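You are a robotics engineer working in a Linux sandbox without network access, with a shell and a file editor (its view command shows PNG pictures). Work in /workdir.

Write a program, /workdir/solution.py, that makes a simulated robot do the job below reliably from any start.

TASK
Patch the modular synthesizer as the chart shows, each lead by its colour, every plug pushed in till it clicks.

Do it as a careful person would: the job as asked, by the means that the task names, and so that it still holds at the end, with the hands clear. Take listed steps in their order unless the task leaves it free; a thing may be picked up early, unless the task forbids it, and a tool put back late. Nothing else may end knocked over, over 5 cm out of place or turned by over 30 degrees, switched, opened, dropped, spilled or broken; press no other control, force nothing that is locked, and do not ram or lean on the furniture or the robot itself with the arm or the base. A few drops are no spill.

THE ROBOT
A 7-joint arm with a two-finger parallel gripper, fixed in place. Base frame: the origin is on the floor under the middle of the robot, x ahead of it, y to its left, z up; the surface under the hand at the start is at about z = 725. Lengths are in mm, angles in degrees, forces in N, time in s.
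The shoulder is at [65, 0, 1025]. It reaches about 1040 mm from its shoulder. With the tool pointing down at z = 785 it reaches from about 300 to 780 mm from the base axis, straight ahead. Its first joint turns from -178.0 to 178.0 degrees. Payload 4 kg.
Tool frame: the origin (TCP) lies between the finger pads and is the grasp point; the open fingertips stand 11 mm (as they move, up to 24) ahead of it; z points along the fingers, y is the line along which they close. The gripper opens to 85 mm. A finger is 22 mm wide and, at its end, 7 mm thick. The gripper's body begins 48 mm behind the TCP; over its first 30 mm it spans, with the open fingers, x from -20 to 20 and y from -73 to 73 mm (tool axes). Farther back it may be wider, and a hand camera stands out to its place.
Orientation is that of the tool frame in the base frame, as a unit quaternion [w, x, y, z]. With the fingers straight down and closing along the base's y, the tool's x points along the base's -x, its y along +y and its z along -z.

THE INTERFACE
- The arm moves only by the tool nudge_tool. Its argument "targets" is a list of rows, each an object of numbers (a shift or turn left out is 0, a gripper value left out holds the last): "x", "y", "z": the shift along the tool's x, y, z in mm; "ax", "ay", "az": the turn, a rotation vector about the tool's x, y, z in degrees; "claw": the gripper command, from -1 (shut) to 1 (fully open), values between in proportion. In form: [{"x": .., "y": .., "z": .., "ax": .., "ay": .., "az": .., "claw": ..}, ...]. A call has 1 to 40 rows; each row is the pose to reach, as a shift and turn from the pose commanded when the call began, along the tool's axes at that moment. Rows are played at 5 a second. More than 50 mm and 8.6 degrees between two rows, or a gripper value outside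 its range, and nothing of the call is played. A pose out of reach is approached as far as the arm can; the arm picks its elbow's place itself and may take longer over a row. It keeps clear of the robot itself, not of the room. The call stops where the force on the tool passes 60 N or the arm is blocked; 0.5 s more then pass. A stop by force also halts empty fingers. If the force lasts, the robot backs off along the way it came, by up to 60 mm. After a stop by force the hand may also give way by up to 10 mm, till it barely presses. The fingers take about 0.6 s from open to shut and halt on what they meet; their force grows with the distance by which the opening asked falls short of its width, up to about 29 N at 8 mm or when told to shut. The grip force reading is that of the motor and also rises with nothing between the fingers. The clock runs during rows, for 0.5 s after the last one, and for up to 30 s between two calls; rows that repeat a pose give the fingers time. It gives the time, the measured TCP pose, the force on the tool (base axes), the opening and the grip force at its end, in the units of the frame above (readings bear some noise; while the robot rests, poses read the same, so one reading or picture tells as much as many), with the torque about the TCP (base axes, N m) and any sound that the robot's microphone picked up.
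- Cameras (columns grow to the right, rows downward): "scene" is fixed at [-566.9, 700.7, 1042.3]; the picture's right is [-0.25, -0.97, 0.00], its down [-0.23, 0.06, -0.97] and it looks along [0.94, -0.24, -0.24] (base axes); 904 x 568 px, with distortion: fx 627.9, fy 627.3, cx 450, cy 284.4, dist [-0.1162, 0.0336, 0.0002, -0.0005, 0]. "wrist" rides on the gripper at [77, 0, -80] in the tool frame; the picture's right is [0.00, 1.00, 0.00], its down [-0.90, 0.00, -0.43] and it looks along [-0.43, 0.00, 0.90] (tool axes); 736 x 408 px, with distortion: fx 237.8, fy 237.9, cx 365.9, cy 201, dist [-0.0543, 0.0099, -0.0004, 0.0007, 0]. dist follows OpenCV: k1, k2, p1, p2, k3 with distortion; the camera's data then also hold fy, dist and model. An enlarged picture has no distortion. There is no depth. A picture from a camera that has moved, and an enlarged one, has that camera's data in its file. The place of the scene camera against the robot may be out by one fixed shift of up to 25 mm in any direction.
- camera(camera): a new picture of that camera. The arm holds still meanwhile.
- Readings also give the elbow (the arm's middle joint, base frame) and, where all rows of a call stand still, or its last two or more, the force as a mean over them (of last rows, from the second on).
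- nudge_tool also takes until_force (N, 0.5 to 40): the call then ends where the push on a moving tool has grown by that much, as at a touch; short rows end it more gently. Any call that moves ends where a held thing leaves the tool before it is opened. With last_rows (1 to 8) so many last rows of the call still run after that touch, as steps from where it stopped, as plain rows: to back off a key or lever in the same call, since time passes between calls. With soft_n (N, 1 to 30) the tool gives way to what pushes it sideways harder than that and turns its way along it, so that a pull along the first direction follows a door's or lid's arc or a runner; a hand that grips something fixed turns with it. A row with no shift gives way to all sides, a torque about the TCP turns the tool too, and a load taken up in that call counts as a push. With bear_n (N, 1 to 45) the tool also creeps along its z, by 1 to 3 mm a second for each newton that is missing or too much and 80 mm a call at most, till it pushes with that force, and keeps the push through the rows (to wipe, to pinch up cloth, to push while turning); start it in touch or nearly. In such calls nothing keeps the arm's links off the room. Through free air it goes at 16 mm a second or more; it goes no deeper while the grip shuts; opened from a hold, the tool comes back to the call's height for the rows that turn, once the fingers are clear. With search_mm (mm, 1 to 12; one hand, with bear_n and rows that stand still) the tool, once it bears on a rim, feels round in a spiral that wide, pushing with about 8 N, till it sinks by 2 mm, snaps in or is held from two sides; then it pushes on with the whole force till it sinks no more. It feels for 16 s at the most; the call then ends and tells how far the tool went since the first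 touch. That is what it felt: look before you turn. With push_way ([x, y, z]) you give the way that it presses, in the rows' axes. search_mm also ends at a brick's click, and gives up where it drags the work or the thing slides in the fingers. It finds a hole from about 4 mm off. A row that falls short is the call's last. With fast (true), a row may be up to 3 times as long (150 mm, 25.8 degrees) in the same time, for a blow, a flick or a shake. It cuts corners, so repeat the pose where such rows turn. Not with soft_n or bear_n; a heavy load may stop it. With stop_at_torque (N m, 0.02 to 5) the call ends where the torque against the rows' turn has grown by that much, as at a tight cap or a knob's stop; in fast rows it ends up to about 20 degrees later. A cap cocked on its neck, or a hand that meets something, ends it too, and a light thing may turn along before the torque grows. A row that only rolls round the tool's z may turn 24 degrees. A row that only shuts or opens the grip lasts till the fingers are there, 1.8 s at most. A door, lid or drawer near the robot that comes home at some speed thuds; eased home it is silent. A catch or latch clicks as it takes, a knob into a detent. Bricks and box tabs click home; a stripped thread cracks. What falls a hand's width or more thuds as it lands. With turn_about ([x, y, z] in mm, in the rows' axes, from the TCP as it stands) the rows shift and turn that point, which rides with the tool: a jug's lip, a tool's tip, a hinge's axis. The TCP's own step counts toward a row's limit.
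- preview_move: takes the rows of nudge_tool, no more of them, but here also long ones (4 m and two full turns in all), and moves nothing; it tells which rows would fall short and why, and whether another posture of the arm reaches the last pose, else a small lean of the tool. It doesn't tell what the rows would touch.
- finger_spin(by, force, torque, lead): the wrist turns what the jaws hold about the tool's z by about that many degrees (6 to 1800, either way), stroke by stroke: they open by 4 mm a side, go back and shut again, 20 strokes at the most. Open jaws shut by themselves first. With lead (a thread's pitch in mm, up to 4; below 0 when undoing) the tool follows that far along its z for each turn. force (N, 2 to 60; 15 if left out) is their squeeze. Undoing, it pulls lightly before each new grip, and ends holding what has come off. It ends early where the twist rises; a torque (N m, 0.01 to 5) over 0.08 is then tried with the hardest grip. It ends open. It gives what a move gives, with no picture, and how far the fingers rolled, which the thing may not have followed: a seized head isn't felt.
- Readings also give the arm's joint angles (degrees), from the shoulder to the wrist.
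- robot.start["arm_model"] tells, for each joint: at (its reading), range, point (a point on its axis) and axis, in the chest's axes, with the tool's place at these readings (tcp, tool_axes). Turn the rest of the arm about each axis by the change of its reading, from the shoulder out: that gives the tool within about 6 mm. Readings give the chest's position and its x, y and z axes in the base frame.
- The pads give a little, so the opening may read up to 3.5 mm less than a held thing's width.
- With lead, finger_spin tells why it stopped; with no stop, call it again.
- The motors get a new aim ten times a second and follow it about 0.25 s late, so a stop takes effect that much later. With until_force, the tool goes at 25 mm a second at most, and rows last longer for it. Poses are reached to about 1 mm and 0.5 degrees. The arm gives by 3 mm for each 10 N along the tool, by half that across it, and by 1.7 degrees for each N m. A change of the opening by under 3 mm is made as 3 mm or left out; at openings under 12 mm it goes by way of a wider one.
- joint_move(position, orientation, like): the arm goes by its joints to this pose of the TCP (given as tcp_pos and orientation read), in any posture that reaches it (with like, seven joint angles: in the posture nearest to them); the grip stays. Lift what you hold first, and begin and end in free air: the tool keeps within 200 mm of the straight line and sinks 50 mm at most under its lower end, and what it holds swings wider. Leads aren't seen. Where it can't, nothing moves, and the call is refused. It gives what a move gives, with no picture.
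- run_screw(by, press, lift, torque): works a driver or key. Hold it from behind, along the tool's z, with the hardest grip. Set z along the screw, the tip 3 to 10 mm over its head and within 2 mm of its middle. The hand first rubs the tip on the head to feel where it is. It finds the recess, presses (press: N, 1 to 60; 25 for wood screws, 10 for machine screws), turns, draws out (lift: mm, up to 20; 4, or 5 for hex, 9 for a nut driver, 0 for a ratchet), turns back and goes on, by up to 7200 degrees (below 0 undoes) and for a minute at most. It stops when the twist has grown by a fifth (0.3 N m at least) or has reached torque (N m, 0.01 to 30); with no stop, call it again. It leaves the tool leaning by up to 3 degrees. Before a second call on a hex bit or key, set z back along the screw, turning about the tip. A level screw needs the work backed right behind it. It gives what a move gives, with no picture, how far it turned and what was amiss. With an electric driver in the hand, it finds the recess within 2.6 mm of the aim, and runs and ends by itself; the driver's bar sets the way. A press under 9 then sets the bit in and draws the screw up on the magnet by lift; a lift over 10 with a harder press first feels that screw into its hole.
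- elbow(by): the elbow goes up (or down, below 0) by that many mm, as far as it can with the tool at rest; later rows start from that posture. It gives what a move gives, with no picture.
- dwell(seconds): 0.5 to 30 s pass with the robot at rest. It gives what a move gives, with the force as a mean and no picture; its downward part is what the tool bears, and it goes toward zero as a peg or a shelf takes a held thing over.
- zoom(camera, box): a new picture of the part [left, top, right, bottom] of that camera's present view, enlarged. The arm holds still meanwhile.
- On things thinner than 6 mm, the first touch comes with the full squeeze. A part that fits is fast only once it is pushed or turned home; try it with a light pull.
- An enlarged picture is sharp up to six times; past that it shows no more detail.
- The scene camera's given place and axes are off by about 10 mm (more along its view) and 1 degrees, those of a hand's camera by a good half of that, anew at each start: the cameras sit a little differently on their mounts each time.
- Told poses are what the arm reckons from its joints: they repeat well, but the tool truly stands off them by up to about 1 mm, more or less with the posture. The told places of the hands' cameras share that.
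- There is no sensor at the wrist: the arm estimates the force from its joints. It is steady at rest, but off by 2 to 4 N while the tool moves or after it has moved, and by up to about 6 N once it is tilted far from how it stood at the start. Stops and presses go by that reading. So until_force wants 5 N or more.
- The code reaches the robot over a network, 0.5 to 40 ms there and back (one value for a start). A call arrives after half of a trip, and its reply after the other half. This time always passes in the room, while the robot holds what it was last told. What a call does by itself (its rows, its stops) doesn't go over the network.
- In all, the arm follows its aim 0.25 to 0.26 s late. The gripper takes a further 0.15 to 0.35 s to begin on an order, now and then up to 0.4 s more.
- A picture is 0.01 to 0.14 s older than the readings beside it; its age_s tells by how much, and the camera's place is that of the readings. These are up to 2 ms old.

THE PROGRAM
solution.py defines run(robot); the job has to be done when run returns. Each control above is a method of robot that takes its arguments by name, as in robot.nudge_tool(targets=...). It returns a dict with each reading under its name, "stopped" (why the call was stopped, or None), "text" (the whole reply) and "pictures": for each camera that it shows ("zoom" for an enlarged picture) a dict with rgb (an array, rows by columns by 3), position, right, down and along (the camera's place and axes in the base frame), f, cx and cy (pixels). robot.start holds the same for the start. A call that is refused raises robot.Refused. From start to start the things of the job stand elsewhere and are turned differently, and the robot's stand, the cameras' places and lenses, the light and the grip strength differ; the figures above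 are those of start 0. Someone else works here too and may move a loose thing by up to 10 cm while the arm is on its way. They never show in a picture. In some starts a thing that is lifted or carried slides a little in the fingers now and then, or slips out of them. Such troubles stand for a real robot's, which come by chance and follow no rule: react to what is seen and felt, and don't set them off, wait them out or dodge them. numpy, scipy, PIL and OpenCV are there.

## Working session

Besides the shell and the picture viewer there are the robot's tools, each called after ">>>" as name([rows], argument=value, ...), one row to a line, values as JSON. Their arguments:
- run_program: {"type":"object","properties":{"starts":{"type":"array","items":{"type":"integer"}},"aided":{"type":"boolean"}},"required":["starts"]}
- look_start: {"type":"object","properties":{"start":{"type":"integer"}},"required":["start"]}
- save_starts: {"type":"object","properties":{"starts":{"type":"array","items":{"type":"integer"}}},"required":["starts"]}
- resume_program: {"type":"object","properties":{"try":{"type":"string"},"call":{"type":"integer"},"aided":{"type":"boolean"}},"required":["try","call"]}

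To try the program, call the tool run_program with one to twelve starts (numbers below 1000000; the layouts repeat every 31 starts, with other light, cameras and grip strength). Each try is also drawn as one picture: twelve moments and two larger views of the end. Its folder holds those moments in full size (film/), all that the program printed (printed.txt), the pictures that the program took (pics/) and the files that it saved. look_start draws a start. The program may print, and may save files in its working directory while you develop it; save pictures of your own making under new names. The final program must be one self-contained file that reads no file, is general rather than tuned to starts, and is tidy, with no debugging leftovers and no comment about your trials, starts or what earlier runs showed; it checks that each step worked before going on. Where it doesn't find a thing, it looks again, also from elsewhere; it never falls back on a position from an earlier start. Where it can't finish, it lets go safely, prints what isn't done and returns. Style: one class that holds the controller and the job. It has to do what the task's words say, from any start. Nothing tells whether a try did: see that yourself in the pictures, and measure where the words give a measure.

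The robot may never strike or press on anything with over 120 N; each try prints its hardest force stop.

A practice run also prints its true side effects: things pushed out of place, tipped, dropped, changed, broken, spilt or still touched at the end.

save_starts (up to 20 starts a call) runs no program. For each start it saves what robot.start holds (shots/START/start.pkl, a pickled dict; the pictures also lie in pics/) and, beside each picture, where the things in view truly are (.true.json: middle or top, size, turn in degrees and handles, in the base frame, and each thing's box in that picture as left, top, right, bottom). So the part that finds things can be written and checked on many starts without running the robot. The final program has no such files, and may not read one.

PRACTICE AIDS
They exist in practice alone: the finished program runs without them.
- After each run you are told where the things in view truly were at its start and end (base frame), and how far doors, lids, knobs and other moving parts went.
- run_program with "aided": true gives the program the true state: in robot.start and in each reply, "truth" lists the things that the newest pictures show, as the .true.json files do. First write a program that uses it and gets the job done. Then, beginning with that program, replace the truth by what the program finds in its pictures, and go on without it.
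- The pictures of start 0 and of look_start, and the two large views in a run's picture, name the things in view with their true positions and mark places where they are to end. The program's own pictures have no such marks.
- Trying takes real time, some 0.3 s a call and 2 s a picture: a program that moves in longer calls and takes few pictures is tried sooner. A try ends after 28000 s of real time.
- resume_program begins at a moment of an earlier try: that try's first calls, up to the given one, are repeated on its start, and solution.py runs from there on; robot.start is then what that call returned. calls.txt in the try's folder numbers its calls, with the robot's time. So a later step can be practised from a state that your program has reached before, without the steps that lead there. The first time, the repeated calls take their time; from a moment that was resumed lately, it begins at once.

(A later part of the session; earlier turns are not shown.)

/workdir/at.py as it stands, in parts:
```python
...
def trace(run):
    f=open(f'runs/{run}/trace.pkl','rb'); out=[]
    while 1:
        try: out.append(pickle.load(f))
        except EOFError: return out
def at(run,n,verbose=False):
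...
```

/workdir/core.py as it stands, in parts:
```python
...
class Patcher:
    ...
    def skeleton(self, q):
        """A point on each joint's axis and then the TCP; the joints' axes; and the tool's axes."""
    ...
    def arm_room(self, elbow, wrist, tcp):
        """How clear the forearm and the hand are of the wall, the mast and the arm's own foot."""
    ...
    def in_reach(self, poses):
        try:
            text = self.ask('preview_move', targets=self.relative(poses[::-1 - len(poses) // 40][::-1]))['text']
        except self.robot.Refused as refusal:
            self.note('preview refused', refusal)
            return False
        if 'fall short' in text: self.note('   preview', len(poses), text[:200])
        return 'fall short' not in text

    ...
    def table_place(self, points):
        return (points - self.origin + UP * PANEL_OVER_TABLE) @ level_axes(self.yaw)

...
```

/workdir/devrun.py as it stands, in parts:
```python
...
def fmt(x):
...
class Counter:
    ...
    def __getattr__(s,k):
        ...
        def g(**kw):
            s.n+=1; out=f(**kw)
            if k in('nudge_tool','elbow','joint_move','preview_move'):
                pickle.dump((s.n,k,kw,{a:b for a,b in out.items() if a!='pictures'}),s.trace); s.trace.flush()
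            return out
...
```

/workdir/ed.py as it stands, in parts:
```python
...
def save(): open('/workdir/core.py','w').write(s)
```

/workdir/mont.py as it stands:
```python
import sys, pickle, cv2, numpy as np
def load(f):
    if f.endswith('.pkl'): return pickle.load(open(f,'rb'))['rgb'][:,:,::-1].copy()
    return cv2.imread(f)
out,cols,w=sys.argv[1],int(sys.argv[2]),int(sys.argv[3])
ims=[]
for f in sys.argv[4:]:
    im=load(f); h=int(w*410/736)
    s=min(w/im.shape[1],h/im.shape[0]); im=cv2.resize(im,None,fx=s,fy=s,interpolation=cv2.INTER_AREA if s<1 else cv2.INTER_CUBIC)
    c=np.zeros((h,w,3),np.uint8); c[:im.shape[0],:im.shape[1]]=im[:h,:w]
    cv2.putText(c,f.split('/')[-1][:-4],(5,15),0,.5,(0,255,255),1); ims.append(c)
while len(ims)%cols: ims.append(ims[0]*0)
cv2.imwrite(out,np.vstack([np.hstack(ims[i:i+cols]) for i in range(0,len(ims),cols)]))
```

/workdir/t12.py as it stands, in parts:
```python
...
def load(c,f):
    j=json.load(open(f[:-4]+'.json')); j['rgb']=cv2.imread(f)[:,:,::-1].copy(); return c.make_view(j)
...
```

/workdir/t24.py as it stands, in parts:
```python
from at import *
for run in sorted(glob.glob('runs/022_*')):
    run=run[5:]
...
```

```bash
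cd /workdir && sed -n 1765,2134p core.py
```

```text
        """Lays the held plug on the table or, if there is no way to, on what is below; tells whether it is on the table."""
        self.raise_elbow()
        for _ in range(2):
            way = self.way_to_table(colour, held, self.aim, self.joints(), onward)
            there = way is not None and self.travel(way[0], 25, 7)
            if there or not self.trail:
                break
            self.retrace()
        if there:
            self.raise_elbow()
            self.move((way[1][0] + 12 * UP, way[1][1]), way[1], step=5, settle=1, until_force=11)
            there = self.off(way[1]) < 12
        else:
            p, r = self.aim[0] - np.arange(0, 300, 4.)[:, None] * UP, self.aim[1]
            free = np.cumprod(self.room(p, np.tile(r, (len(p), 1, 1)), OPEN) > 2).sum()
            self.move((p[max(free - 1, 0)], r), step=5, until_force=11)
        self.note('laid', there, self.table_place(self.pose()[0] + self.pose()[1] @ held[0]), self.force())
        self.loose[colour] = [(1., self.pose()[0] + self.pose()[1] @ held[0])]
        return there

    def regrip(self, colour, held):
        """Lays the held plug down and takes it again from behind; the fingers stay round it. Gives the hold, or None."""
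        by_barrel = self.holds()
        if not self.lay_down(colour, held, by_barrel and held[1][0] > 0):
            return None
        self.fingers(CAGE if by_barrel else OPEN)
        self.slack = self.slack if by_barrel else TETHER
        (p, r), q = self.pose(), self.joints()
        plug = self.as_laid(colour, held, (p, r)) if by_barrel else self.examine(colour, p + r @ held[0], 45.)
        self.note('REGRIP', plug and (plug.get('match'), self.table_place(plug['middle']), plug['way'] @ level_axes(self.yaw)))
        if not plug:
            return None
        plans = self.direct_plans(plug, q, r[:, 1]) + ([] if by_barrel else self.indirect_plans(plug, q, r[:, 1]))
        for grasp in self.regrips(plug, plans, self.aim, q):
            if self.in_reach([(grasp['p'], grasp['r'])]):
                self.tried.append((plug['middle'], grasp['r']))
                return self.lift(plug, grasp['angle']) if self.skim(grasp) else None
        return None

    def fit_held(self, view, colour, middle, way, y):
        """Where a picture shows the plug that was last at this place between the pads, which close along y.

        Gives its middle, its way, and how well it shows. If it shows well nowhere, it is left where it was.
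        """
        across = unit(np.cross(y, way))
        tinted = None if colour == 'white' else colour

        def merit(fit):
            return fit[2] + self.plug_match(view, tinted, fit[0][None], fit[1][None], 0.8)[0]

        best = kept = self.trace_plug(view, middle, way, [0.3 * way, 0.2 * across, 0.4 * y], [0.008 * across, 0.01 * y])
        highest = merit(kept) + 0.12
        near = np.arange(-9, 12.1, 0.75), np.arange(-36, 55, 3), [0], [-0.6, 0, 0.6]
        wide = np.arange(-20, 12.1, 1.), np.arange(-40, 81, 4), np.array([-18, -13, -8, -4, 0, 4, 8, 13, 18]), [0]
        for ranges, gap, skewing in ((near, 0.8, 0.02), (wide, 1., 0.05)):
            slide, tilt, skew, side = (a.reshape(-1, 1) for a in np.meshgrid(*ranges))
            ways = unit(np.cos(np.radians(tilt)) * way + np.sin(np.radians(tilt)) * across + np.radians(skew) * y)
            middles = middle - 6 * way + (6 + slide) * ways + side * y
            score = self.plug_match(view, tinted, middles, ways, gap)
            score -= 0.04 * np.sqrt(np.abs(slide) / 3 + np.abs(tilt) / 8.6)[:, 0]
            for _ in range(3):
                k = score.argmax()
                aside = unit(np.cross(y, ways[k]))
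                fit = self.trace_plug(view, middles[k], ways[k], [2 * ways[k], 1.2 * aside, 0.6 * y], [0.08 * aside, skewing * y])
                if merit(fit) - 0.002 * between(fit[1], way) > highest:
                    best, highest = fit, merit(fit) - 0.002 * between(fit[1], way)
                score[norm(middles + TIP * ways - middles[k] - TIP * ways[k]) < 3] = -np.inf
            if best[2] > 0.6:
                break
        return best if best[2] > 0.5 else kept

    def look_at_held(self, colour, held):
        """The hold as a picture shows it (the plug's middle and way, and how well it shows), and the picture."""
        p, r = self.pose()
        view = self.close_up(p + r @ (held[0] + 3 * held[1]), 58)
        middle, way, match = self.fit_held(view, colour, p + r @ held[0], r @ held[1], r[:, 1])
        now = r.T @ (middle - p), r.T @ way, match
        self.note('held', match, 'tip', now[0] + TIP * now[1], 'angle', np.degrees(np.arctan2(now[1][0], now[1][2])), np.degrees(now[1][1]), 'was', held[0] + TIP * held[1], np.degrees(np.arctan2(held[1][0], held[1][2])))
        self.show('held_' + colour, view, [(match, middle, way)])
        return now, view

    # ---- Plugging in

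    def fit_for_jack(self, held):
        """Whether the plug stands far enough and straight enough out of the fingers to be plugged in."""
        middle, way = held[:2]
        return self.holds() and between(way, UP) < 52 and way[0] > 0 and abs(way[1]) < 0.17 and middle[2] + TIP * way[2] > 37

    def tip_place(self, held, jack):
        """Where the held plug's tip is, from the jack, in the panel's axes."""
        p, r = self.pose()
        return (p + r @ (held[0] + TIP * held[1]) - self.on_panel(JACKS[jack])) @ panel_axes(self.yaw)

    def lined_up(self, held, target):
        """The pose that stands the held plug square to the panel with its tip at target."""
        n = self.normal()
        return self.holding(held, target + TIP * n, frame(-n, np.cross(self.aim[1][:, 1], -n)))

    def hole_in(self, view, jack):
        """Where a picture shows the jack, on the panel, or None."""
        rings = self.find_rings(view, 5, [jack], 0.55)
        return self.onto_panel(view, rays(view, rings[jack])[0]) if rings else None

    def onto_panel(self, view, ray):
        return view['eye'] + ray * ((self.origin - view['eye']) @ self.normal()) / (ray @ self.normal())

    def enter(self, colour, jack, held):
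        """Sets the held plug's pin into the jack and pushes. Tells whether it is in, and gives the hold."""
        n, hole = self.normal(), self.on_panel(JACKS[jack])
        aim = np.zeros(3)
        if not self.glide(self.lined_up(held, hole + 50 * n), step=18):
            return False, held
        self.move(self.lined_up(held, hole + 12 * n), step=5, settle=1, until_force=12)
        for count, (lengthwise, sideways) in enumerate(((1.5, 0), (-3, 0), (1.5, 1.5), (0, -3), (0, 0))):
            if not self.holds():
                break
            held, view = self.look_at_held(colour, held)
            if not self.fit_for_jack(held) or (held[2] < 0.45 and count >= 2):
                break
            seen, self.aim = self.hole_in(view, jack), self.pose()
            if seen is not None and not aim.any():
                aim = (seen - hole) * max(0.7, 1 - 0.6 / norm(seen - hole))
            place = self.tip_place(held, jack) - aim @ panel_axes(self.yaw)
            if norm(place[:2]) > 0.7 or place[2] > 16:
                self.move(self.lined_up(held, hole + aim + 8 * n), step=4, settle=1, until_force=12)
            self.note('above', self.tip_place(held, jack), seen is not None, aim @ panel_axes(self.yaw), self.force() @ panel_axes(self.yaw))
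            if self.tip_place(held, jack)[2] > 16:
                break
            self.move(self.lined_up(held, hole + aim - 9 * n), step=2.5, settle=1, until_force=8)
            self.note('touch', self.tip_place(held, jack), self.force() @ panel_axes(self.yaw), self.reading.get('heard'))
            firm = self.tip_place(held, jack)[2] < -3 and self.push(held, jack, 20)
            if self.clicked:
                return True, held
            held, view = self.look_at_held(colour, held)
            height = self.tip_place(held, jack)[2]
            self.note('stands', firm, height)
            if firm and height < -5.5:
                return True, held
            seen = self.hole_in(view, jack)
            p, r = self.pose()
            tip = p + r @ (held[0] + TIP * held[1])
            if seen is not None and held[2] > 0.45 and abs(height) < 5.5:
                miss = self.onto_panel(view, tip - view['eye']) - seen
                aim = tip - height * n - hole - miss
                self.note('missed by', miss @ panel_axes(self.yaw))
            else:
                aim = aim + lengthwise * np.cross(n, r[:, 1]) + sideways * r[:, 1]
            self.move((p + (10 - min(height, 0)) * n, r), step=5, settle=1)
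        return False, held

    def push(self, held, jack, most):
        """Pushes the plug on, with a slight twist to and fro, till it clicks, slides, or the force grows too large.

        Tells whether it clicked or stood firm against the push.
        """
        n, hole, hardest = self.normal(), self.on_panel(JACKS[jack]), 0
        along = self.aim[1][:, 2]
        onward = -n + 0.4 * (along - n * (along @ n))
        for shift in [-n * (self.tip_place(held, jack)[2] + DETENT) + 3.5 * onward] + [2.5 * onward] * 6:
            p, r = self.aim[0] + shift, self.aim[1]
            twists = [turn(np.radians(angle) * n) for angle in (5, -5, 0)]
            self.move(*[(hole + twist @ (p - hole), twist @ r) for twist in twists], step=3, swing=5, settle=1)
            self.note('push', self.tip_place(held, jack), self.force() @ panel_axes(self.yaw), self.reading.get('heard'))
            hardest = max(hardest, self.force() @ n)
            if self.clicked or hardest > most or self.tip_place(held, jack)[2] < -SEATED - 1:
                break
        self.move(self.pose(), step=3)
        return self.clicked or hardest > 12

    def press_home(self, jack):
        """Grips a plug that stands in its jack afresh, by its barrel or behind that, and pushes till it clicks.

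        Tells whether a plug does stand there.
        """
        for angle, behind, most in ((20, 0, 24), (8, 11, 32), (25, -2, 26), (8, 13, 38)):
            if self.clicked:
                break
            self.fingers(OPEN)
            middle, way = self.in_hand(30)
            swing = turn([0, np.radians(angle - 30), 0])
            held = [0, 0, 20] + swing @ (middle + behind * way - [0, 0, 20]), swing @ way
            if self.move(self.lined_up(held, self.on_panel(JACKS[jack] - DETENT * UP)), step=5, settle=1, until_force=16):
                opening = self.fingers(0)
                self.note('regripped in jack', angle, behind, opening)
                if behind == 0 and opening < 9:
                    return False
                if 3.5 < opening < 13.5:
                    self.push(held, jack, most)
        return True

    def go_over_jack(self, jacks, held, avoid=()):
        """Carries the hand to over one of the jacks; gives the seating, or None. Leans near avoid are costly."""
        seatings = [(s['cost'] + self.jack_cost(jack, jacks, self.aim[0])
                     + sum(40 * (between(s['r'][:, 1], other) < 35) for other in avoid), s)
                    for jack in jacks for s in self.seatings(jack, held, self.aim[1], self.joints())[::2]]
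        for cost, seating in sorted(seatings, key=lambda pair: pair[0])[:12]:
            onward, seat = self.way_to_jack(self.aim, self.joints(), seating), (seating['p'], seating['r'])
            if self.can_follow(self.joints(), self.aim, onward and onward + [seat]) is not None and self.travel(onward, 25, 7):
                self.among_cables = True
                self.raise_elbow()
                self.note('carry', seating['jack'], seating['lean'], seating['twist'], cost, self.joints())
                if self.in_reach([seat]):
                    return seating
        return None

    def insert(self, colour, held):
        """Carries the held plug to one of the jacks and pushes it home. Gives the hold if it still has it, or None."""
        missed = []
        while len(missed) < 2 and self.fit_for_jack(held) and held[2] > 0.42:
            seating = self.go_over_jack(self.missing(colour), held, missed)
            if seating is None:
                break
            jack, self.clicked = seating['jack'], False
            entered, held = self.enter(colour, jack, held)
            if entered:
                if self.press_home(jack):
                    self.plugged[jack], self.tried = colour, []
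                    self.unclicked |= set() if self.clicked else {jack}
                self.note('INSERTED' if self.clicked else 'UNCLICKED', colour, jack, jack in self.plugged, self.joints(), self.reading['t'])
                return None
            self.note('NOT ENTERED', self.reading['opening'])
            self.misses, self.shaken = self.misses + 1, True
            self.shift(np.clip(80 - self.tip_place(held, jack)[2], 5, 80) * self.normal())
            missed.append(seating['r'][:, 1])
            held = self.look_at_held(colour, held)[0]
        return held

    # ---- The job

    def pick_up(self, colour):
        """Finds a loose plug of the colour and takes it. Gives the hold, or None."""
        doubtful = []
        for plugs in self.find_plugs(colour):
            costs = [min([plan[0] for plan in self.direct_plans(plug, self.joints())] + [170]) + 100 * self.covered(plug)
                     for plug in plugs]
            self.note('costs', costs, [self.covered(plug) for plug in plugs])
            for k in np.argsort(costs):
                if plugs[k]['flat'] or self.confirm(plugs[k]):
                    return self.take(plugs[k])
                if all(norm(plugs[k]['middle'] - middle) > 25 for middle, _ in self.tried):
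                    doubtful.append(plugs[k])
        if doubtful:
            return self.take(max(doubtful, key=lambda plug: plug['match']))
        if self.tether is not None:
            self.haul(colour)
        return None

    def plug_in(self, colour):
        """Makes one attempt to put a loose plug of the colour into a jack that the chart gives it."""
        twin = [jack for jack in self.patch[colour] if jack in self.plugged]
        self.tether, self.slack = self.on_panel(JACKS[twin[0]] + 35 * UP) if twin else None, TETHER
        self.note('=====', colour, self.missing(colour), self.reading['t'])
        held = self.pick_up(colour)
        for regrips in range(4):
            held = held and self.insert(colour, held)
            if held is None or self.reading['opening'] < 1:
                break
            if regrips == 3 or self.misses >= 2:
                self.lay_down(colour, held)
                break
            held = self.regrip(colour, held)
        self.tether, self.misses = None, 0
        self.withdraw()
        self.show('scene', None)

    def seat_match(self, view, jack, colour):
        """How well a picture shows a plug in the jack as fully in, and as stopped at the catch."""
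        n = self.normal()
        places = np.array([(u, v, TIP - depth) for depth in (SEATED, DETENT) for u in (-.6, 0, .6) for v in (-.6, 0, .6)])
        middles, ways = self.on_panel(JACKS[jack] + places), np.tile(-n, (len(places), 1))
        edges, parts = self.edge_match(view, middles, ways, 0.8)
        match = edges[:, ~np.isin(parts, (METAL, POINT))].mean(1)
        if colour != 'white':
            match = 0.45 * match + 0.55 * self.colour_match(view, colour, middles, ways, 0.8)
        return match.reshape(2, -1).max(1)

    def inspect(self):
        """Looks at the panel from several sides; notes which plugs are in, and which of them aren't fully in."""
        wanted = {jack: colour for colour, jacks in self.patch.items() for jack in jacks}
        matches, popped, self.popped = {jack: [] for jack in wanted}, self.popped, False
        self.follow_panel()
        for towards in ((0, .1, 1), (-.8, -.3, 1), (0, -1.3, 1), (.8, -.3, 1)):
            self.look_at(self.origin, 270, lambda t, r: 2 * between(t, level_axes(self.yaw) @ towards), tilts=(0, 18, 34, 48))
            view = self.close_up(self.origin + 10 * UP, 185)
            self.show('inspect', view)
            for jack, colour in wanted.items():
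                matches[jack].append(self.seat_match(view, jack, colour))
        for jack in matches: self.note('seat', jack, wanted[jack], np.array(matches[jack]).T, jack in self.plugged)
        for jack, match in matches.items():
            seated, caught = np.sort(match, 0)[-2:].mean(0)
            suspect = popped or jack in self.unclicked
            if jack not in self.plugged:
                if max(seated, caught) > 0.38:
                    self.plugged[jack] = wanted[jack]
                    self.unclicked |= {jack} if caught > seated else set()
            elif max(seated, caught) < (0.19 if suspect else 0.12):
                del self.plugged[jack]
                self.unclicked.discard(jack)
            elif caught > max(seated + (0 if suspect else 0.12), 0.19):
                self.unclicked.add(jack)
            elif jack in self.pushed_again:
                self.unclicked.discard(jack)

    def push_again(self, jack):
        """Goes back to a plug that stands in its jack short of the click, and presses it home."""
        colour, held, self.clicked = self.plugged.pop(jack), self.in_hand(25), False
        self.note('REPAIR', colour, jack)
        self.pushed_again.append(jack)
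        stands = True
        if self.go_over_jack([jack], held) and self.glide(self.lined_up(held, self.on_panel(JACKS[jack] + 50 * UP)), step=18):
            stands = self.press_home(jack)
        if stands:
            self.plugged[jack] = colour
        if self.clicked or not stands:
            self.unclicked.discard(jack)
        self.withdraw()

    def missing(self, colour):
        return [jack for jack in self.patch[colour] if jack not in self.plugged]

    def turn_of(self, colour):
        """Leads that lie in front of the panel go first, before other leads hang over them."""
        places = [(*self.table_place(place), like) for like, place in self.loose.get(colour, [])[:2]]
        return min((abs(u) + 0.5 * v + 500 * max(0.5 - like, 0) for u, v, _, like in places), default=np.inf)

    def patch_all(self):
        """Plugs in what is missing and checks the panel, till a check finds nothing amiss or the time is up."""
        attempts, last, checked = dict.fromkeys(self.patch, 0), None, False
        while self.reading['t'] < TIME_LIMIT:
            waiting = [colour for colour in attempts if self.missing(colour)]
            doubtful = [jack for jack in sorted(self.unclicked) if self.pushed_again.count(jack) < 3]
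            if self.popped or not (waiting or checked):
                self.inspect()
                checked = True
            elif self.shaken:
                self.follow_panel()
            elif waiting:
                colour = min(waiting, key=lambda c: (attempts[c] // 8, len(self.missing(c)), c != last, self.turn_of(c)))
                self.tried = self.tried[-7:] if colour == last else []
                self.plug_in(colour)
                attempts[colour], last, checked = attempts[colour] + 1, colour, False
            elif doubtful:
                self.push_again(doubtful[0])
                checked = False
            else:
                break

    def run(self):
        self.fingers(OPEN)
        if not self.find_synthesizer():
            print('Nothing is patched: the synthesizer was not found.')
        elif not self.read_chart():
            print('Nothing is patched: the chart could not be read.')
        else:
            for u, v in ((240, -30), (0, -130), (-240, -30)):
                self.look_at(self.on_table([u, v, 0]), 330)
                self.survey()
            self.patch_all()
            self.look_at(self.origin, 430, tilts=(0, 18))
            self.report()

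    def report(self):
        faults = [f'the {colour} lead is not in the jack at column {jack[0] + 1}, row {jack[1] + 1}'
                  for colour in self.patch for jack in self.missing(colour)]
        faults += [f'the plug at column {column + 1}, row {row + 1} has not clicked' for column, row in self.unclicked]
        print('Not done: ' + '; '.join(faults) + '.' if faults else f'All {len(self.plugged)} plugs are in.')


def run(robot):
    Patcher(robot).run()
```

```bash
cd /workdir && cat at.py | head -40; python - <<'P'
from at import *
for run,n0 in (('022_start46',1788),('022_start49',348)):
    T=trace(run); c=at(run,n0-2)
    print(run,'origin',fmt(c.origin),np.degrees(c.yaw))
    for n,k,kw,o in T:
        if n0-4<=n<=n0+1:
            s=''
            if 'joint angles' in o:
                pts=c.skeleton(np.array(o['joint angles']))[0]
                s=f"q {fmt(o['joint angles'])} elbow {fmt(pts[3])} wrist {fmt(pts[5])} tcp {fmt(o['tcp_pos'])} tab {fmt(c.table_place(pts[[3,5,7]]))} room {c.arm_room(*pts[3::2]):.0f}"
            print(n,k,len(kw.get('targets',[])),{a:b for a,b in kw.items() if a!='targets'},o.get('stopped'),s)
            if n==n0: print(o['text'][:600])
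P
grep -n "^ *17[6-9][0-9] " runs/022_start46/log.txt | cut -c1-220 | head -40
```

```text
import pickle,glob,re,sys
from devrun import *
def trace(run):
    f=open(f'runs/{run}/trace.pkl','rb'); out=[]
    while 1:
        try: out.append(pickle.load(f))
        except EOFError: return out
def at(run,n,verbose=False):
    c=Patcher(type('F',(),dict(start=pickle.load(open(f'runs/{run}/start.pkl','rb')),Refused=Exception)))
    fs=sorted(glob.glob(f'runs/{run}/d/state*.pkl'),key=lambda f:int(f.split('state')[1][:-4]))
    st=[f for f in fs if int(f.split('state')[1][:-4])<=n] or fs[:1]
    for k,v in pickle.load(open(st[-1],'rb')).items(): setattr(c,k,v)
    c.reading=[o for m,k,kw,o in trace(run) if m<=n and 'joint angles' in o][-1]; c.aim=c.pose()
    ov=[f for f in sorted(glob.glob(f'runs/{run}/d/*survey*.pkl')) if int(f.split('/')[-1][:4])<=n]
    if ov: c.overview=pickle.load(open(ov[-1],'rb'))['view']
    c.colour=[l.split()[2] for l in open(f'runs/{run}/log.txt') if ' ===== ' in l and int(l.split()[0])<=n][-1:]
    c.colour=c.colour and c.colour[0]
    if verbose: c.note=lambda *w: print(*[fmt(x) for x in w])
    return c
def line(run,n,key):
    l=[l for l in open(f'runs/{run}/log.txt') if l.split()[:2]==[str(n),key]][0]
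    return [np.array([float(x) for x in g.split()]) for g in re.findall(r'\[([^\]]*)\]',l)]
022_start46 origin [413.8 350.7 780.8] 48.566141010256416
1784 nudge_tool 7 {'until_force': 8} None q (-36.40 26.60 8.10 113.20 133.20 -85.10 25.70) elbow [211.7 -111.8 1401.1] wrist [348.7 -263.5 1162.3] tcp (394.40 -9.70 990.50) tab [[154.6 -480.5 676.3] [357.7 -503.5 437.5] [222.6 -283.8 266.7]] room 73
1785 preview_move 8 {} None 
1786 nudge_tool 9 {} None q (-32.50 -1.40 7.50 138.70 111.00 -61.60 11.70) elbow [51.3 5.5 1445.5] wrist [215.1 -130.9 1214.4] tcp (401.80 46.70 1040.40) tab [[-43.3 -498.7 720.7] [169.7 -492.6 489.6] [191.4 -237.4 316.2]] room 158
1787 preview_move 14 {} None 
1788 nudge_tool 15 {} None q (-105.90 -68.30 -69.60 134.50 97.50 -84.10 -66.70) elbow [167.1 376.0 1180.4] wrist [305.2 93.8 1171.6] tcp (412.40 129.00 873.90) tab [[-201.7 -144.2 455.6] [88.6 -264.5 446.7] [154.5 -167.5 160.5]] room 210
t: 2429.2
tcp_pos: [412.4, 129.0, 873.9]
orientation: [0.032, 0.897, 0.399, 0.19]
wrist_force: [-0.2, 2.2, -0.6]
ft_torque: [-0.15, -0.13, -0.24]
opening: 22.0
finger_force: 0.1
joint angles: [-105.9, -68.3, -69.6, 134.5, 97.5, -84.1, -66.7]
elbow: [158.0, 381.0, 1175.1]
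joints allow a turn about the tool's z of: [110.0, -240.0]
the upper arm leant on something, up to 29 N
chest position: [0.0, -0.0, 1024.8]
chest axes: [[1.0, 0.0, 0.0], [0.0, 1.0, 0.0], [0.0, 0.0, 1.0]]
stops so far: 1, the hardest at 60 N
022_start49 origin [270.7 434.4 780.6] 38.887070288174144
344 nudge_tool 1 {} None q (85.80 54.80 -10.90 127.00 -25.20 -53.30 49.90) elbow [85.1 342.8 1267.2] wrist [36.8 333.8 956.7] tcp (103.00 555.50 755.10) tab [[-45.2 -202.0 542.7] [-68.5 -245.2 232.1] [-200.1 -53.4 28.1]] room 110
345 nudge_tool 6 {'until_force': 8} None q (86.30 45.90 -10.40 128.10 -28.60 -45.90 52.80) elbow [79.4 301.4 1317.5] wrist [36.8 334.3 1007.8] tcp (102.30 555.60 805.40) tab [[-16.6 -232.4 592.9] [-68.9 -245.0 283.2] [-200.4 -53.2 79.1]] room 107
347 preview_move 14 {} None 
348 nudge_tool 21 {'until_force': 8} None q (96.50 19.50 3.50 123.20 -56.30 -16.70 80.70) elbow [44.0 139.4 1421.3] wrist [38.4 330.1 1171.4] tcp (102.90 554.30 967.20) tab [[87.3 -361.7 696.8] [-64.6 -246.3 446.8] [-196.9 -55.1 242.7]] room 63
t: 477.2
tcp_pos: [102.9, 554.3, 967.2]
orientation: [-0.12, 0.501, 0.761, 0.394]
wrist_force: [1.4, -0.8, 5.2]
ft_torque: [-0.45, 0.57, 0.31]
opening: 11.5
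finger_force: 34.9
joint angles: [96.5, 19.5, 3.5, 123.2, -56.3, -16.7, 80.7]
elbow: [48.8, 141.0, 1421.0]
joints allow a turn about the tool's z of: [280.0, 0.0]
the forearm leant on something, up to 19 N
chest position: [-0.1, -0.1, 1024.7]
chest axes: [[1.0, 0.0, 0.0], [0.0, 1.0, 0.0], [0.0, 0.0, 1.0]]
stops so far: 1
349 nudge_tool 8 {'until_force': 8} None q (32.00 36.50 -68.10 104.40 -126.30 -39.70 141.40) elbow [272.2 132.5 1362.9] wrist [160.4 395.9 1232.5] tcp (154.10 534.00 968.40) tab [[235.9 -188.4 638.4] [-39.2 -110.1 508.0] [-156.7 -18.8 236.7]] room 205
925:1760 went [68 20 0 100 -3 49 13] [52 22 -21 99 8 50 3] 2384.80
926:1762 in sight red (0.46) ((0.54 False [104.5 27.6 80.9] [-0.80 -0.13 0.59]))
927:1762 costs (227.14) (0.57)
928:1764 went [10 38 -0 77 -28 77 10] [5 38 -9 77 -23 75 6] 2390.00
929:1765 confirm [0.30 0.32] [79.1 26.9 101.4] [-0.88 -0.47 0.06]
930:1769 went [65 36 0 73 -3 60 15] [56 37 -17 72 9 60 6] 2395.00
931:1770 in sight red () ()
932:1770 costs () ()
933:1770    to table 52.61 [194.2 -60.9 28.3] [-0.20 0.98 0.00] False
934:1774 plan 166.71 60 [-7 57 -0 125 86 -57 60] None
935:1776 hover [0.20 0.64] 0.06 [102.9 -66.0 32.7] [-0.97 0.19 0.12] [-18 51 -5 128 96 -53 55]
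936:1777 moved 0.61 [127.5 -63.5 12.5] [-0.93 -0.07 0.36]
937:1780    move ended stopped in row 8: the force on the tool changed by as much as was asked; the commanded pos 0.00 [-1.4 5.1 1.4] [-25 41 0 127 113 -62 43]
938:1780 HELD BACK False [155.7 -178.5 146.3] 4 21 21.70 stopped in row 8: the force on the tool changed by as much a
939:1788 went [23 14 -0 136 24 8 1] [-106 -68 -70 134 98 -84 -67] 2429.20
940:1790 elbow 247.73 [-106 -68 -70 134 98 -84 -67] [-122 -17 -135 135 134 -15 -106] [-122 -20 -130 135 118 -18 -88] 3.40 2.19
941:1790    rehearsal failed 28 0 [-122 -20 -130 135 118 -18 -88]
942:1790    rehearsal failed 31 0 [-122 -20 -130 135 118 -18 -88]
943:1790    rehearsal failed 28 0 [-122 -20 -130 135 118 -18 -88]
944:1790    rehearsal failed 31 0 [-122 -20 -130 135 118 -18 -88]
945:1790    rehearsal failed 34 0 [-122 -20 -130 135 118 -18 -88]
946:1790    rehearsal failed 40 0 [-122 -20 -130 135 118 -18 -88]
947:1790    rehearsal failed 27 0 [-122 -20 -130 135 118 -18 -88]
948:1790    rehearsal failed 28 0 [-122 -20 -130 135 118 -18 -88]
949:1790    rehearsal failed 32 0 [-122 -20 -130 135 118 -18 -88]
950:1790 UNWIND [-122 -20 -130 135 118 -18 -88]
951:1796 went [1 36 0 90 -18 65 56] [12 36 18 90 -28 68 65] 2460.60
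952:1799 went [25 38 -0 78 5 75 22] [37 39 23 79 -9 75 34] 2463.00
```

```bash
cd /workdir && ls runs/022_start49 runs/022_start49/film | head -40; ls runs/022_start49/d | sed -n '1,400p' | grep -i "03[0-9][0-9].*jpg"; grep -n "^ *3[3-6][0-9] " runs/022_start49/log.txt | cut -c1-200
```

```text
runs/022_start49:
calls.txt
d
film
film.png
log.txt
pics
printed.txt
solution.py
start.pkl
trace.pkl

runs/022_start49/film:
00_0s.png
01_48s.png
02_102s.png
03_150s.png
04_243s.png
05_380s.png
06_594s.png
07_785s.png
08_970s.png
09_1134s.png
10_1404s.png
11_1652s.png
0300_hover_white.jpg
0303_straddle_white.jpg
0306_held_white.jpg
0315_held_white.jpg
0325_scene.jpg
0328_survey_white.jpg
0329_examine_white.jpg
0334_confirm_white.jpg
0340_hover_white.jpg
0343_straddle_white.jpg
0346_held_white.jpg
0357_held_white.jpg
0367_scene.jpg
0376_survey_purple.jpg
0377_examine_purple.jpg
0378_examine_purple.jpg
0383_confirm_purple.jpg
0395_hover_purple.jpg
0398_straddle_purple.jpg
166:333 went [100 51 0 60 21 79 80] [90 53 -23 59 39 85 71] 450.40
167:334 confirm [0.66 0.73] [-204.5 -40.2 8.7] [-0.78 0.56 -0.29]
168:338 plan 103.05 30 [94 53 -0 127 -20 -49 40] ((1 0) 80.00 82.74)
169:340 hover [0.68 0.66 0.73] 0.52 [-203.7 -40.1 8.7] [-0.78 0.56 -0.29] [89 46 -12 130 -32 -49 52]
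170:342 at grasp [0.03 1.06 -0.24] [1.9 0.3 4.6]
171:343 straddling [0.60] [0.54] [-0.11 -0.13 0.44] 1.68
172:344 shut 11.50 35.10
173:346 held 0.67 tip [4.8 -0.3 47.5] angle 29.66 -0.83 was [4.9 -0.0 47.4] 29.96
174:353 carry (1 0) 90.00 73.23 52.18 [45 53 -54 67 -146 -84 125]
175:357 held 0.66 tip [4.7 -0.3 47.8] angle 29.34 -0.94 was [4.8 -0.3 47.5] 29.66
176:357 above [0.2 0.0 12.0] True [-0.25 -0.06 -0.00] [0.77 -0.06 -0.62]
177:358 touch [-0.2 -0.1 -7.4] [2.2 -0.8 2.4] None
178:359 push [-0.3 -0.2 -9.0] [0.6 1.8 6.5] None
179:360 push [-0.2 -0.3 -9.8] [2.3 0.8 7.6] None
180:361 HEARD snap
181:361 push [-0.3 -0.2 -13.8] [-0.8 2.5 5.6] snap
182:362 INSERTED white (1 0) True [46 61 -50 67 -142 -77 126] 502.60
183:367 ===== purple ((3 2) (4 1)) 511.70
184:367    rehearsal failed 27 0 [51 55 -53 44 -145 -101 133]
```

View /workdir/start0/pics/000_scene.png

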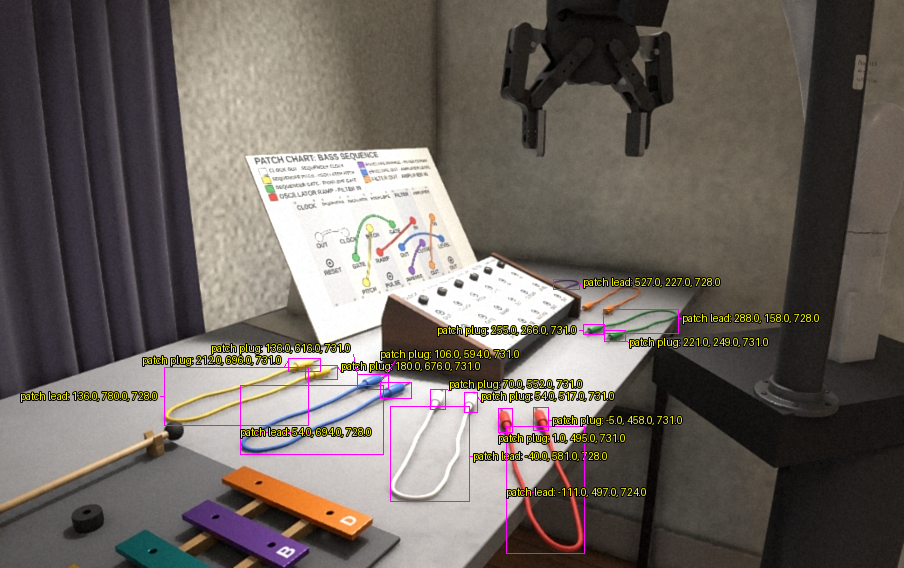

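```bash
cd /workdir && cat > t30.py <<'P'
from at import *
import matplotlib; matplotlib.use('Agg')
P
python -c "import matplotlib" 2>&1 | tail -1
cat > t30.py <<'P'
from at import *
import cv2
img=np.full((700,1000,3),255,np.uint8)
rows=[]
for run in sorted(glob.glob('runs/0[12][0-9]_*')):
    run=run[5:]
    try: T=trace(run); c=at(run,60)
    except Exception as e: continue
    for n,k,kw,o in T:
        if 'joint angles' in o:
            pts=c.skeleton(np.array(o['joint angles']))[0]
            lean='leant' in o['text']
            if lean: print(run,n,[l for l in o['text'].splitlines() if 'leant' in l],fmt(o['joint angles']),fmt(pts[3]),fmt(pts[5]))
            rows.append((pts[[0,3,5,7]],lean))
P=np.array([r[0] for r in rows]); np.save('skel.npy',P); print(P.shape)
t=np.linspace(0,1,12)[:,None]
for i,col in ((0,(255,0,0)),(1,(0,160,0)),(2,(0,0,255))):
    S=(P[:,i,None]+t*(P[:,i+1]-P[:,i])[:,None]).reshape(-1,3)
    d=np.hypot(S[:,0]+35,S[:,1]-152)
    for lo in range(950,1550,50):
        m=(S[:,2]>=lo)&(S[:,2]<lo+50)
        if m.any(): print(i,lo,fmt(np.sort(d[m])[[0,min(3,m.sum()-1),min(10,m.sum()-1)]]),end=' | ')
    print()
P
python t30.py
```

```text
ModuleNotFoundError: No module named 'matplotlib'
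015_start0 681 ['the upper arm leant on something, up to 87 N'] (-12.70 68.90 -27.40 108.10 -22.60 53.30 162.50) [443.1 -86.3 1176.4] [477.6 46.9 893.7]
015_start0 684 ['the upper arm leant on something, up to 66 N'] (-14.00 67.30 -30.30 106.40 -18.80 56.70 158.00) [436.7 -93.9 1187.3] [491.6 49.2 912.8]
016_start1 542 ['the upper arm leant on something, up to 22 N'] (-72.30 73.40 -56.20 105.30 20.00 38.10 94.70) [182.6 -383.9 1145.0] [413.2 -277.5 959.6]
016_start1 543 ['the upper arm leant on something, up to 22 N'] (-72.30 73.50 -56.20 105.30 19.90 38.10 94.60) [182.6 -384.1 1144.3] [413.1 -277.3 959.0]
016_start1 544 ['the upper arm leant on something, up to 25 N'] (-42.80 55.10 -6.30 106.50 -48.50 50.50 155.60) [313.2 -234.3 1265.5] [407.7 -276.7 968.6]
016_start3 265 ['the upper arm leant on something, up to 36 N'] (-25.70 80.80 -59.90 111.70 -22.60 -20.70 101.60) [434.2 -180.1 1092.2] [461.5 87.2 929.0]
016_start3 266 ['the upper arm leant on something, up to 14 N'] (-25.70 80.80 -59.90 111.70 -22.50 -20.80 101.50) [434.2 -180.1 1092.2] [461.5 87.2 929.0]
016_start3 267 ['the upper arm leant on something, up to 14 N'] (2.20 59.00 -13.30 112.50 52.10 -37.70 0.30) [420.4 13.8 1241.6] [460.2 82.2 937.4]
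016_start8 467 ['the upper arm leant on something, up to 32 N'] (-9.60 81.90 -49.50 77.80 13.80 83.80 129.20) [470.9 -69.6 1084.0] [602.4 145.2 895.8]
016_start8 469 ['the upper arm leant on something, up to 22 N'] (-9.60 82.00 -49.40 77.70 13.80 83.90 129.30) [471.0 -69.6 1083.3] [602.7 144.7 894.6]
016_start8 470 ['the upper arm leant on something, up to 39 N'] (-9.70 81.10 -50.10 78.70 13.10 84.30 128.60) [469.9 -70.1 1089.8] [599.9 147.6 903.9]
016_start8 472 ['the upper arm leant on something, up to 13 N'] (12.00 68.80 -5.20 79.70 -22.00 87.20 161.30) [443.8 81.5 1176.9] [598.3 143.0 910.0]
019_start44 539 ['the upper arm leant on something, up to 123 N'] (-70.60 55.50 -38.30 113.40 -37.10 30.90 133.90) [175.2 -327.2 1263.1] [352.3 -291.7 1005.8]
022_start46 1788 ['the upper arm leant on something, up to 29 N'] (-105.90 -68.30 -69.60 134.50 97.50 -84.10 -66.70) [167.1 376.0 1180.4] [305.2 93.8 1171.6]
022_start49 348 ['the forearm leant on something, up to 19 N'] (96.50 19.50 3.50 123.20 -56.30 -16.70 80.70) [44.0 139.4 1421.3] [38.4 330.1 1171.4]
(24698, 4, 3)
0 950 [62.5 62.8 82.7] | 0 1000 [10.5 10.8 13.8] | 0 1050 [1.4 3.1 4.9] | 0 1100 [6.0 7.8 12.7] | 0 1150 [7.5 9.1 13.8] | 0 1200 [1.6 5.7 12.0] | 0 1250 [12.1 14.2 15.4] | 0 1300 [36.2 52.8 58.2] | 0 1350 [64.1 74.0 77.1] | 0 1400 [71.6 75.5 78.2] | 
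1 950 [140.3 142.9 147.1] | 1 1000 [108.3 109.5 109.5] | 1 1050 [92.4 93.3 93.3] | 1 1100 [97.1 97.1 97.1] | 1 1150 [63.2 64.6 86.9] | 1 1200 [76.0 77.2 89.3] | 1 1250 [39.9 50.5 70.1] | 1 1300 [52.4 66.2 68.9] | 1 1350 [72.5 72.6 77.3] | 1 1400 [71.6 75.5 78.2] | 
2 950 [150.9 157.0 176.1] | 2 1000 [108.3 109.5 109.5] | 2 1050 [147.4 149.4 149.4] | 2 1100 [134.4 140.1 153.1] | 2 1150 [114.4 119.5 127.2] | 2 1200 [96.9 119.1 140.1] | 2 1250 [128.8 133.9 140.8] | 2 1300 [184.4 210.7 237.1] | 2 1350 [228.9 249.1 291.9] | 2 1400 [281.4 287.4 333.8] | 
```

```bash
cd /workdir && python mont.py m.jpg 2 700 runs/022_start49/film/04_243s.png runs/022_start49/film/05_380s.png runs/022_start46/film/11*.png runs/022_start46/film/00*.png; cat > t31.py <<'P'
from at import *
t=np.linspace(0,1,12)[:,None]
for run in sorted(glob.glob('runs/0[12][0-9]_*')):
    run=run[5:]
    try: T=trace(run); c=at(run,60)
    except Exception as e: continue
    best=(999,)
    for n,k,kw,o in T:
        if 'joint angles' in o:
            pts=c.skeleton(np.array(o['joint angles']))[0]
            S=pts[0]+t*(pts[3]-pts[0]); d=np.hypot(S[:,0]+35,S[:,1]-152); j=d.argmin()
            if d[j]<best[0]: best=(d[j],n,S[j,2],o['joint angles'])
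    if best[0]<45: print(run,fmt(best))
P
python t31.py
```

```text
015_start0 (7.94 519 1108.74 (121.10 64.00 14.40 74.50 46.40 63.80 -129.30))
015_start16 (41.67 546 1162.62 (108.90 53.10 3.00 90.70 60.00 90.20 -72.00))
015_start20 (4.19 159 1095.20 (120.70 68.40 30.80 105.80 -36.00 -34.60 -20.60))
016_start10 (7.63 580 1079.76 (119.90 73.30 19.90 60.70 37.00 75.80 -128.40))
016_start14 (12.08 869 1114.10 (119.80 62.10 13.50 88.30 46.60 67.30 -144.60))
016_start15 (14.87 274 1079.76 (126.60 73.30 41.90 72.10 5.60 82.40 -123.10))
016_start2 (43.46 1081 1131.18 (108.90 56.20 109.40 132.50 -74.80 42.50 12.70))
016_start21 (12.74 60 1118.01 (120.90 60.80 18.70 95.60 35.10 66.60 -147.80))
016_start3 (13.44 685 1165.24 (117.80 52.30 44.90 111.20 31.80 43.70 41.00))
016_start4 (8.02 237 1073.11 (123.70 75.40 35.70 75.90 19.80 64.50 -124.10))
016_start6 (7.49 984 1172.73 (119.90 49.90 70.70 129.80 -52.90 -6.90 90.30))
016_start8 (7.15 152 1070.97 (120.90 76.00 24.40 40.60 5.50 106.50 -141.20))
019_start31 (3.14 393 1091.78 (121.00 69.50 15.60 63.70 17.10 92.30 -146.20))
019_start34 (9.89 436 1069.35 (119.70 76.50 45.10 61.90 3.70 58.80 -103.40))
019_start38 (6.52 368 1074.09 (120.90 75.10 31.30 56.80 24.70 77.70 -121.60))
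019_start39 (7.11 170 1069.55 (121.50 76.50 27.40 40.20 3.30 106.70 -140.00))
019_start40 (13.67 352 1233.59 (124.40 38.80 65.50 87.80 143.80 -76.80 -92.50))
019_start41 (19.02 205 1085.17 (116.00 71.60 44.00 69.10 2.10 41.20 -86.80))
022_start45 (11.61 185 1078.38 (125.40 73.70 41.90 70.00 12.30 74.20 -121.70))
022_start46 (3.23 1204 1082.96 (122.40 72.30 48.20 98.20 59.30 8.80 -142.50))
022_start47 (1.41 1000 1094.60 (121.80 68.60 34.70 94.60 66.40 30.30 -140.60))
022_start48 (7.56 932 1165.58 (124.30 52.20 37.20 93.70 23.10 40.80 -74.10))
022_start49 (6.49 565 1098.82 (120.10 67.20 11.90 78.40 67.40 54.90 -137.10))
022_start51 (1.49 659 1095.62 (121.90 68.30 51.30 92.00 26.60 -0.90 -95.00))
022_start52 (1.59 772 1222.86 (122.40 42.30 39.60 71.50 -2.80 78.90 -104.40))
022_start53 (23.48 397 1070.20 (114.90 76.30 33.00 56.90 21.20 78.20 -122.10))
022_start54 (31.11 898 1118.59 (112.60 60.60 98.10 123.50 -58.20 32.80 -39.40))
022_start55 (6.88 627 1068.58 (121.90 76.80 52.20 72.70 10.40 52.70 -106.60))
022_start56 (5.66 410 1222.74 (120.20 42.30 75.50 127.70 2.70 22.80 -137.70))
```

View /workdir/m.jpg

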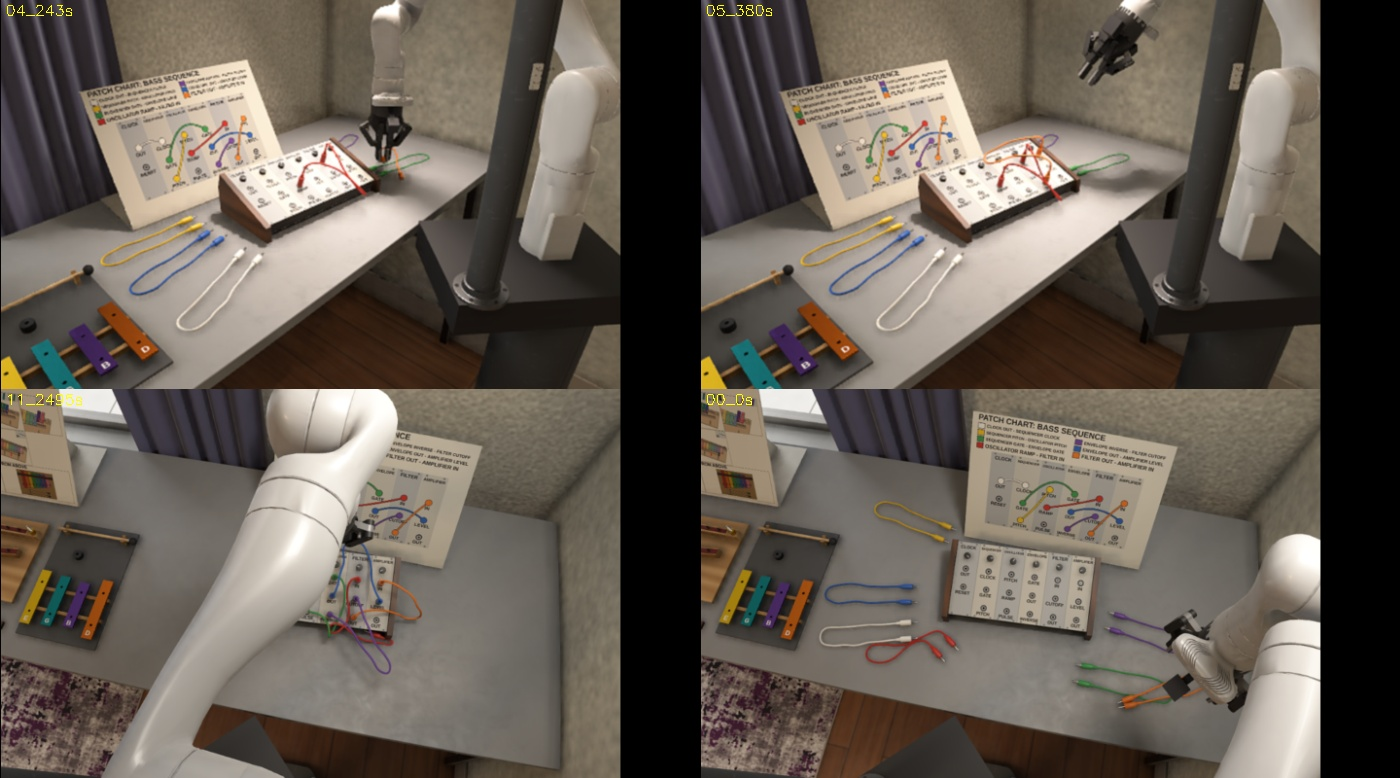

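```bash
cd /workdir && python - <<'P'
from at import *
for run in sorted(glob.glob('runs/0[12][0-9]_*')):
    try: s=pickle.load(open(run+'/start.pkl','rb'))
    except Exception: continue
    if run[5:8] in('019','022'):
        p=s['pictures']['scene']; print(run[5:],fmt(p['position']),fmt(p['along']),end=' | ')
print()
import collections
cnt=collections.Counter()
for run in sorted(glob.glob('runs/022_*')):
    for n,k,kw,o in trace(run[5:]):
        if k=='preview_move' and 'fall short' in o['text']: cnt[re.sub(r'[\d.]+','N',o['text'])[:200]]+=1
print(cnt.most_common(8))
P
```

```text
019_start31 [-568.8 686.2 1055.0] [0.94 -0.23 -0.26] | 019_start32 [259.4 -42.5 1695.8] [0.23 0.18 -0.96] | 019_start33 [101.4 800.9 1220.3] [0.40 -0.82 -0.42] | 019_start34 [219.8 178.5 1736.7] [0.13 0.25 -0.96] | 019_start37 [-280.9 767.7 1196.9] [0.79 -0.44 -0.42] | 019_start38 [-481.8 568.3 1210.3] [0.89 -0.14 -0.43] | 019_start39 [-553.7 596.7 1223.2] [0.88 -0.15 -0.46] | 019_start40 [-492.4 339.5 1046.8] [0.97 0.06 -0.23] | 019_start41 [-492.1 467.5 1106.1] [0.95 0.02 -0.31] | 019_start42 [192.1 782.7 1169.9] [0.52 -0.77 -0.37] | 019_start43 [557.3 440.6 1243.9] [-0.13 -0.88 -0.46] | 019_start44 [55.7 817.8 1259.0] [0.49 -0.71 -0.50] | 022_start45 [-506.8 461.5 1191.4] [0.89 -0.08 -0.44] | 022_start46 [159.5 49.7 1728.9] [0.21 0.33 -0.92] | 022_start47 [-785.3 802.3 1975.4] [0.69 -0.21 -0.69] | 022_start48 [-487.2 496.3 1060.9] [0.97 -0.04 -0.23] | 022_start49 [-580.1 457.9 1212.7] [0.89 -0.02 -0.46] | 022_start50 [233.0 -242.6 1729.2] [0.20 -0.16 -0.97] | 022_start51 [-323.5 579.4 1472.1] [0.72 -0.09 -0.69] | 022_start52 [-1.7 156.9 1713.6] [0.35 0.27 -0.90] | 022_start53 [-469.5 552.6 1255.7] [0.84 -0.20 -0.50] | 022_start54 [71.6 762.4 1199.5] [0.59 -0.69 -0.41] | 022_start55 [-530.8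 375.5 1165.8] [0.94 0.05 -0.34] | 022_start56 [-350.3 548.8 1353.7] [0.80 -0.11 -0.59] | 
[("would fall short: row N (row N: the arm would meet the robot's body; short by N mm and N degrees; another posture of the arm reaches the last pose)", 3), ("would fall short: row N, N, N, N, N, N (row N: the arm would meet the robot's body; short by N mm and N degrees; another posture of the arm reaches the last pose)", 1)]
```

```bash
cd /workdir && ls runs/022_start47/d | grep scene | head -30 | tr '\n' ' '; python mont.py m.jpg 2 750 runs/022_start47/film/00*.png runs/022_start47/film/05*.png runs/022_start51/film/00*.png runs/022_start52/film/03*.png
```

```text
0121_scene.jpg 0121_scene.pkl 0217_scene.jpg 0217_scene.pkl 0260_scene.jpg 0260_scene.pkl 0307_scene.jpg 0307_scene.pkl 0367_scene.jpg 0367_scene.pkl 0406_scene.jpg 0406_scene.pkl 0441_scene.jpg 0441_scene.pkl 0493_scene.jpg 0493_scene.pkl 0580_scene.jpg 0580_scene.pkl 0622_scene.jpg 0622_scene.pkl 0659_scene.jpg 0659_scene.pkl 0739_scene.jpg 0739_scene.pkl 0787_scene.jpg 0787_scene.pkl 0823_scene.jpg 0823_scene.pkl 0884_scene.jpg 0884_scene.pkl 
```

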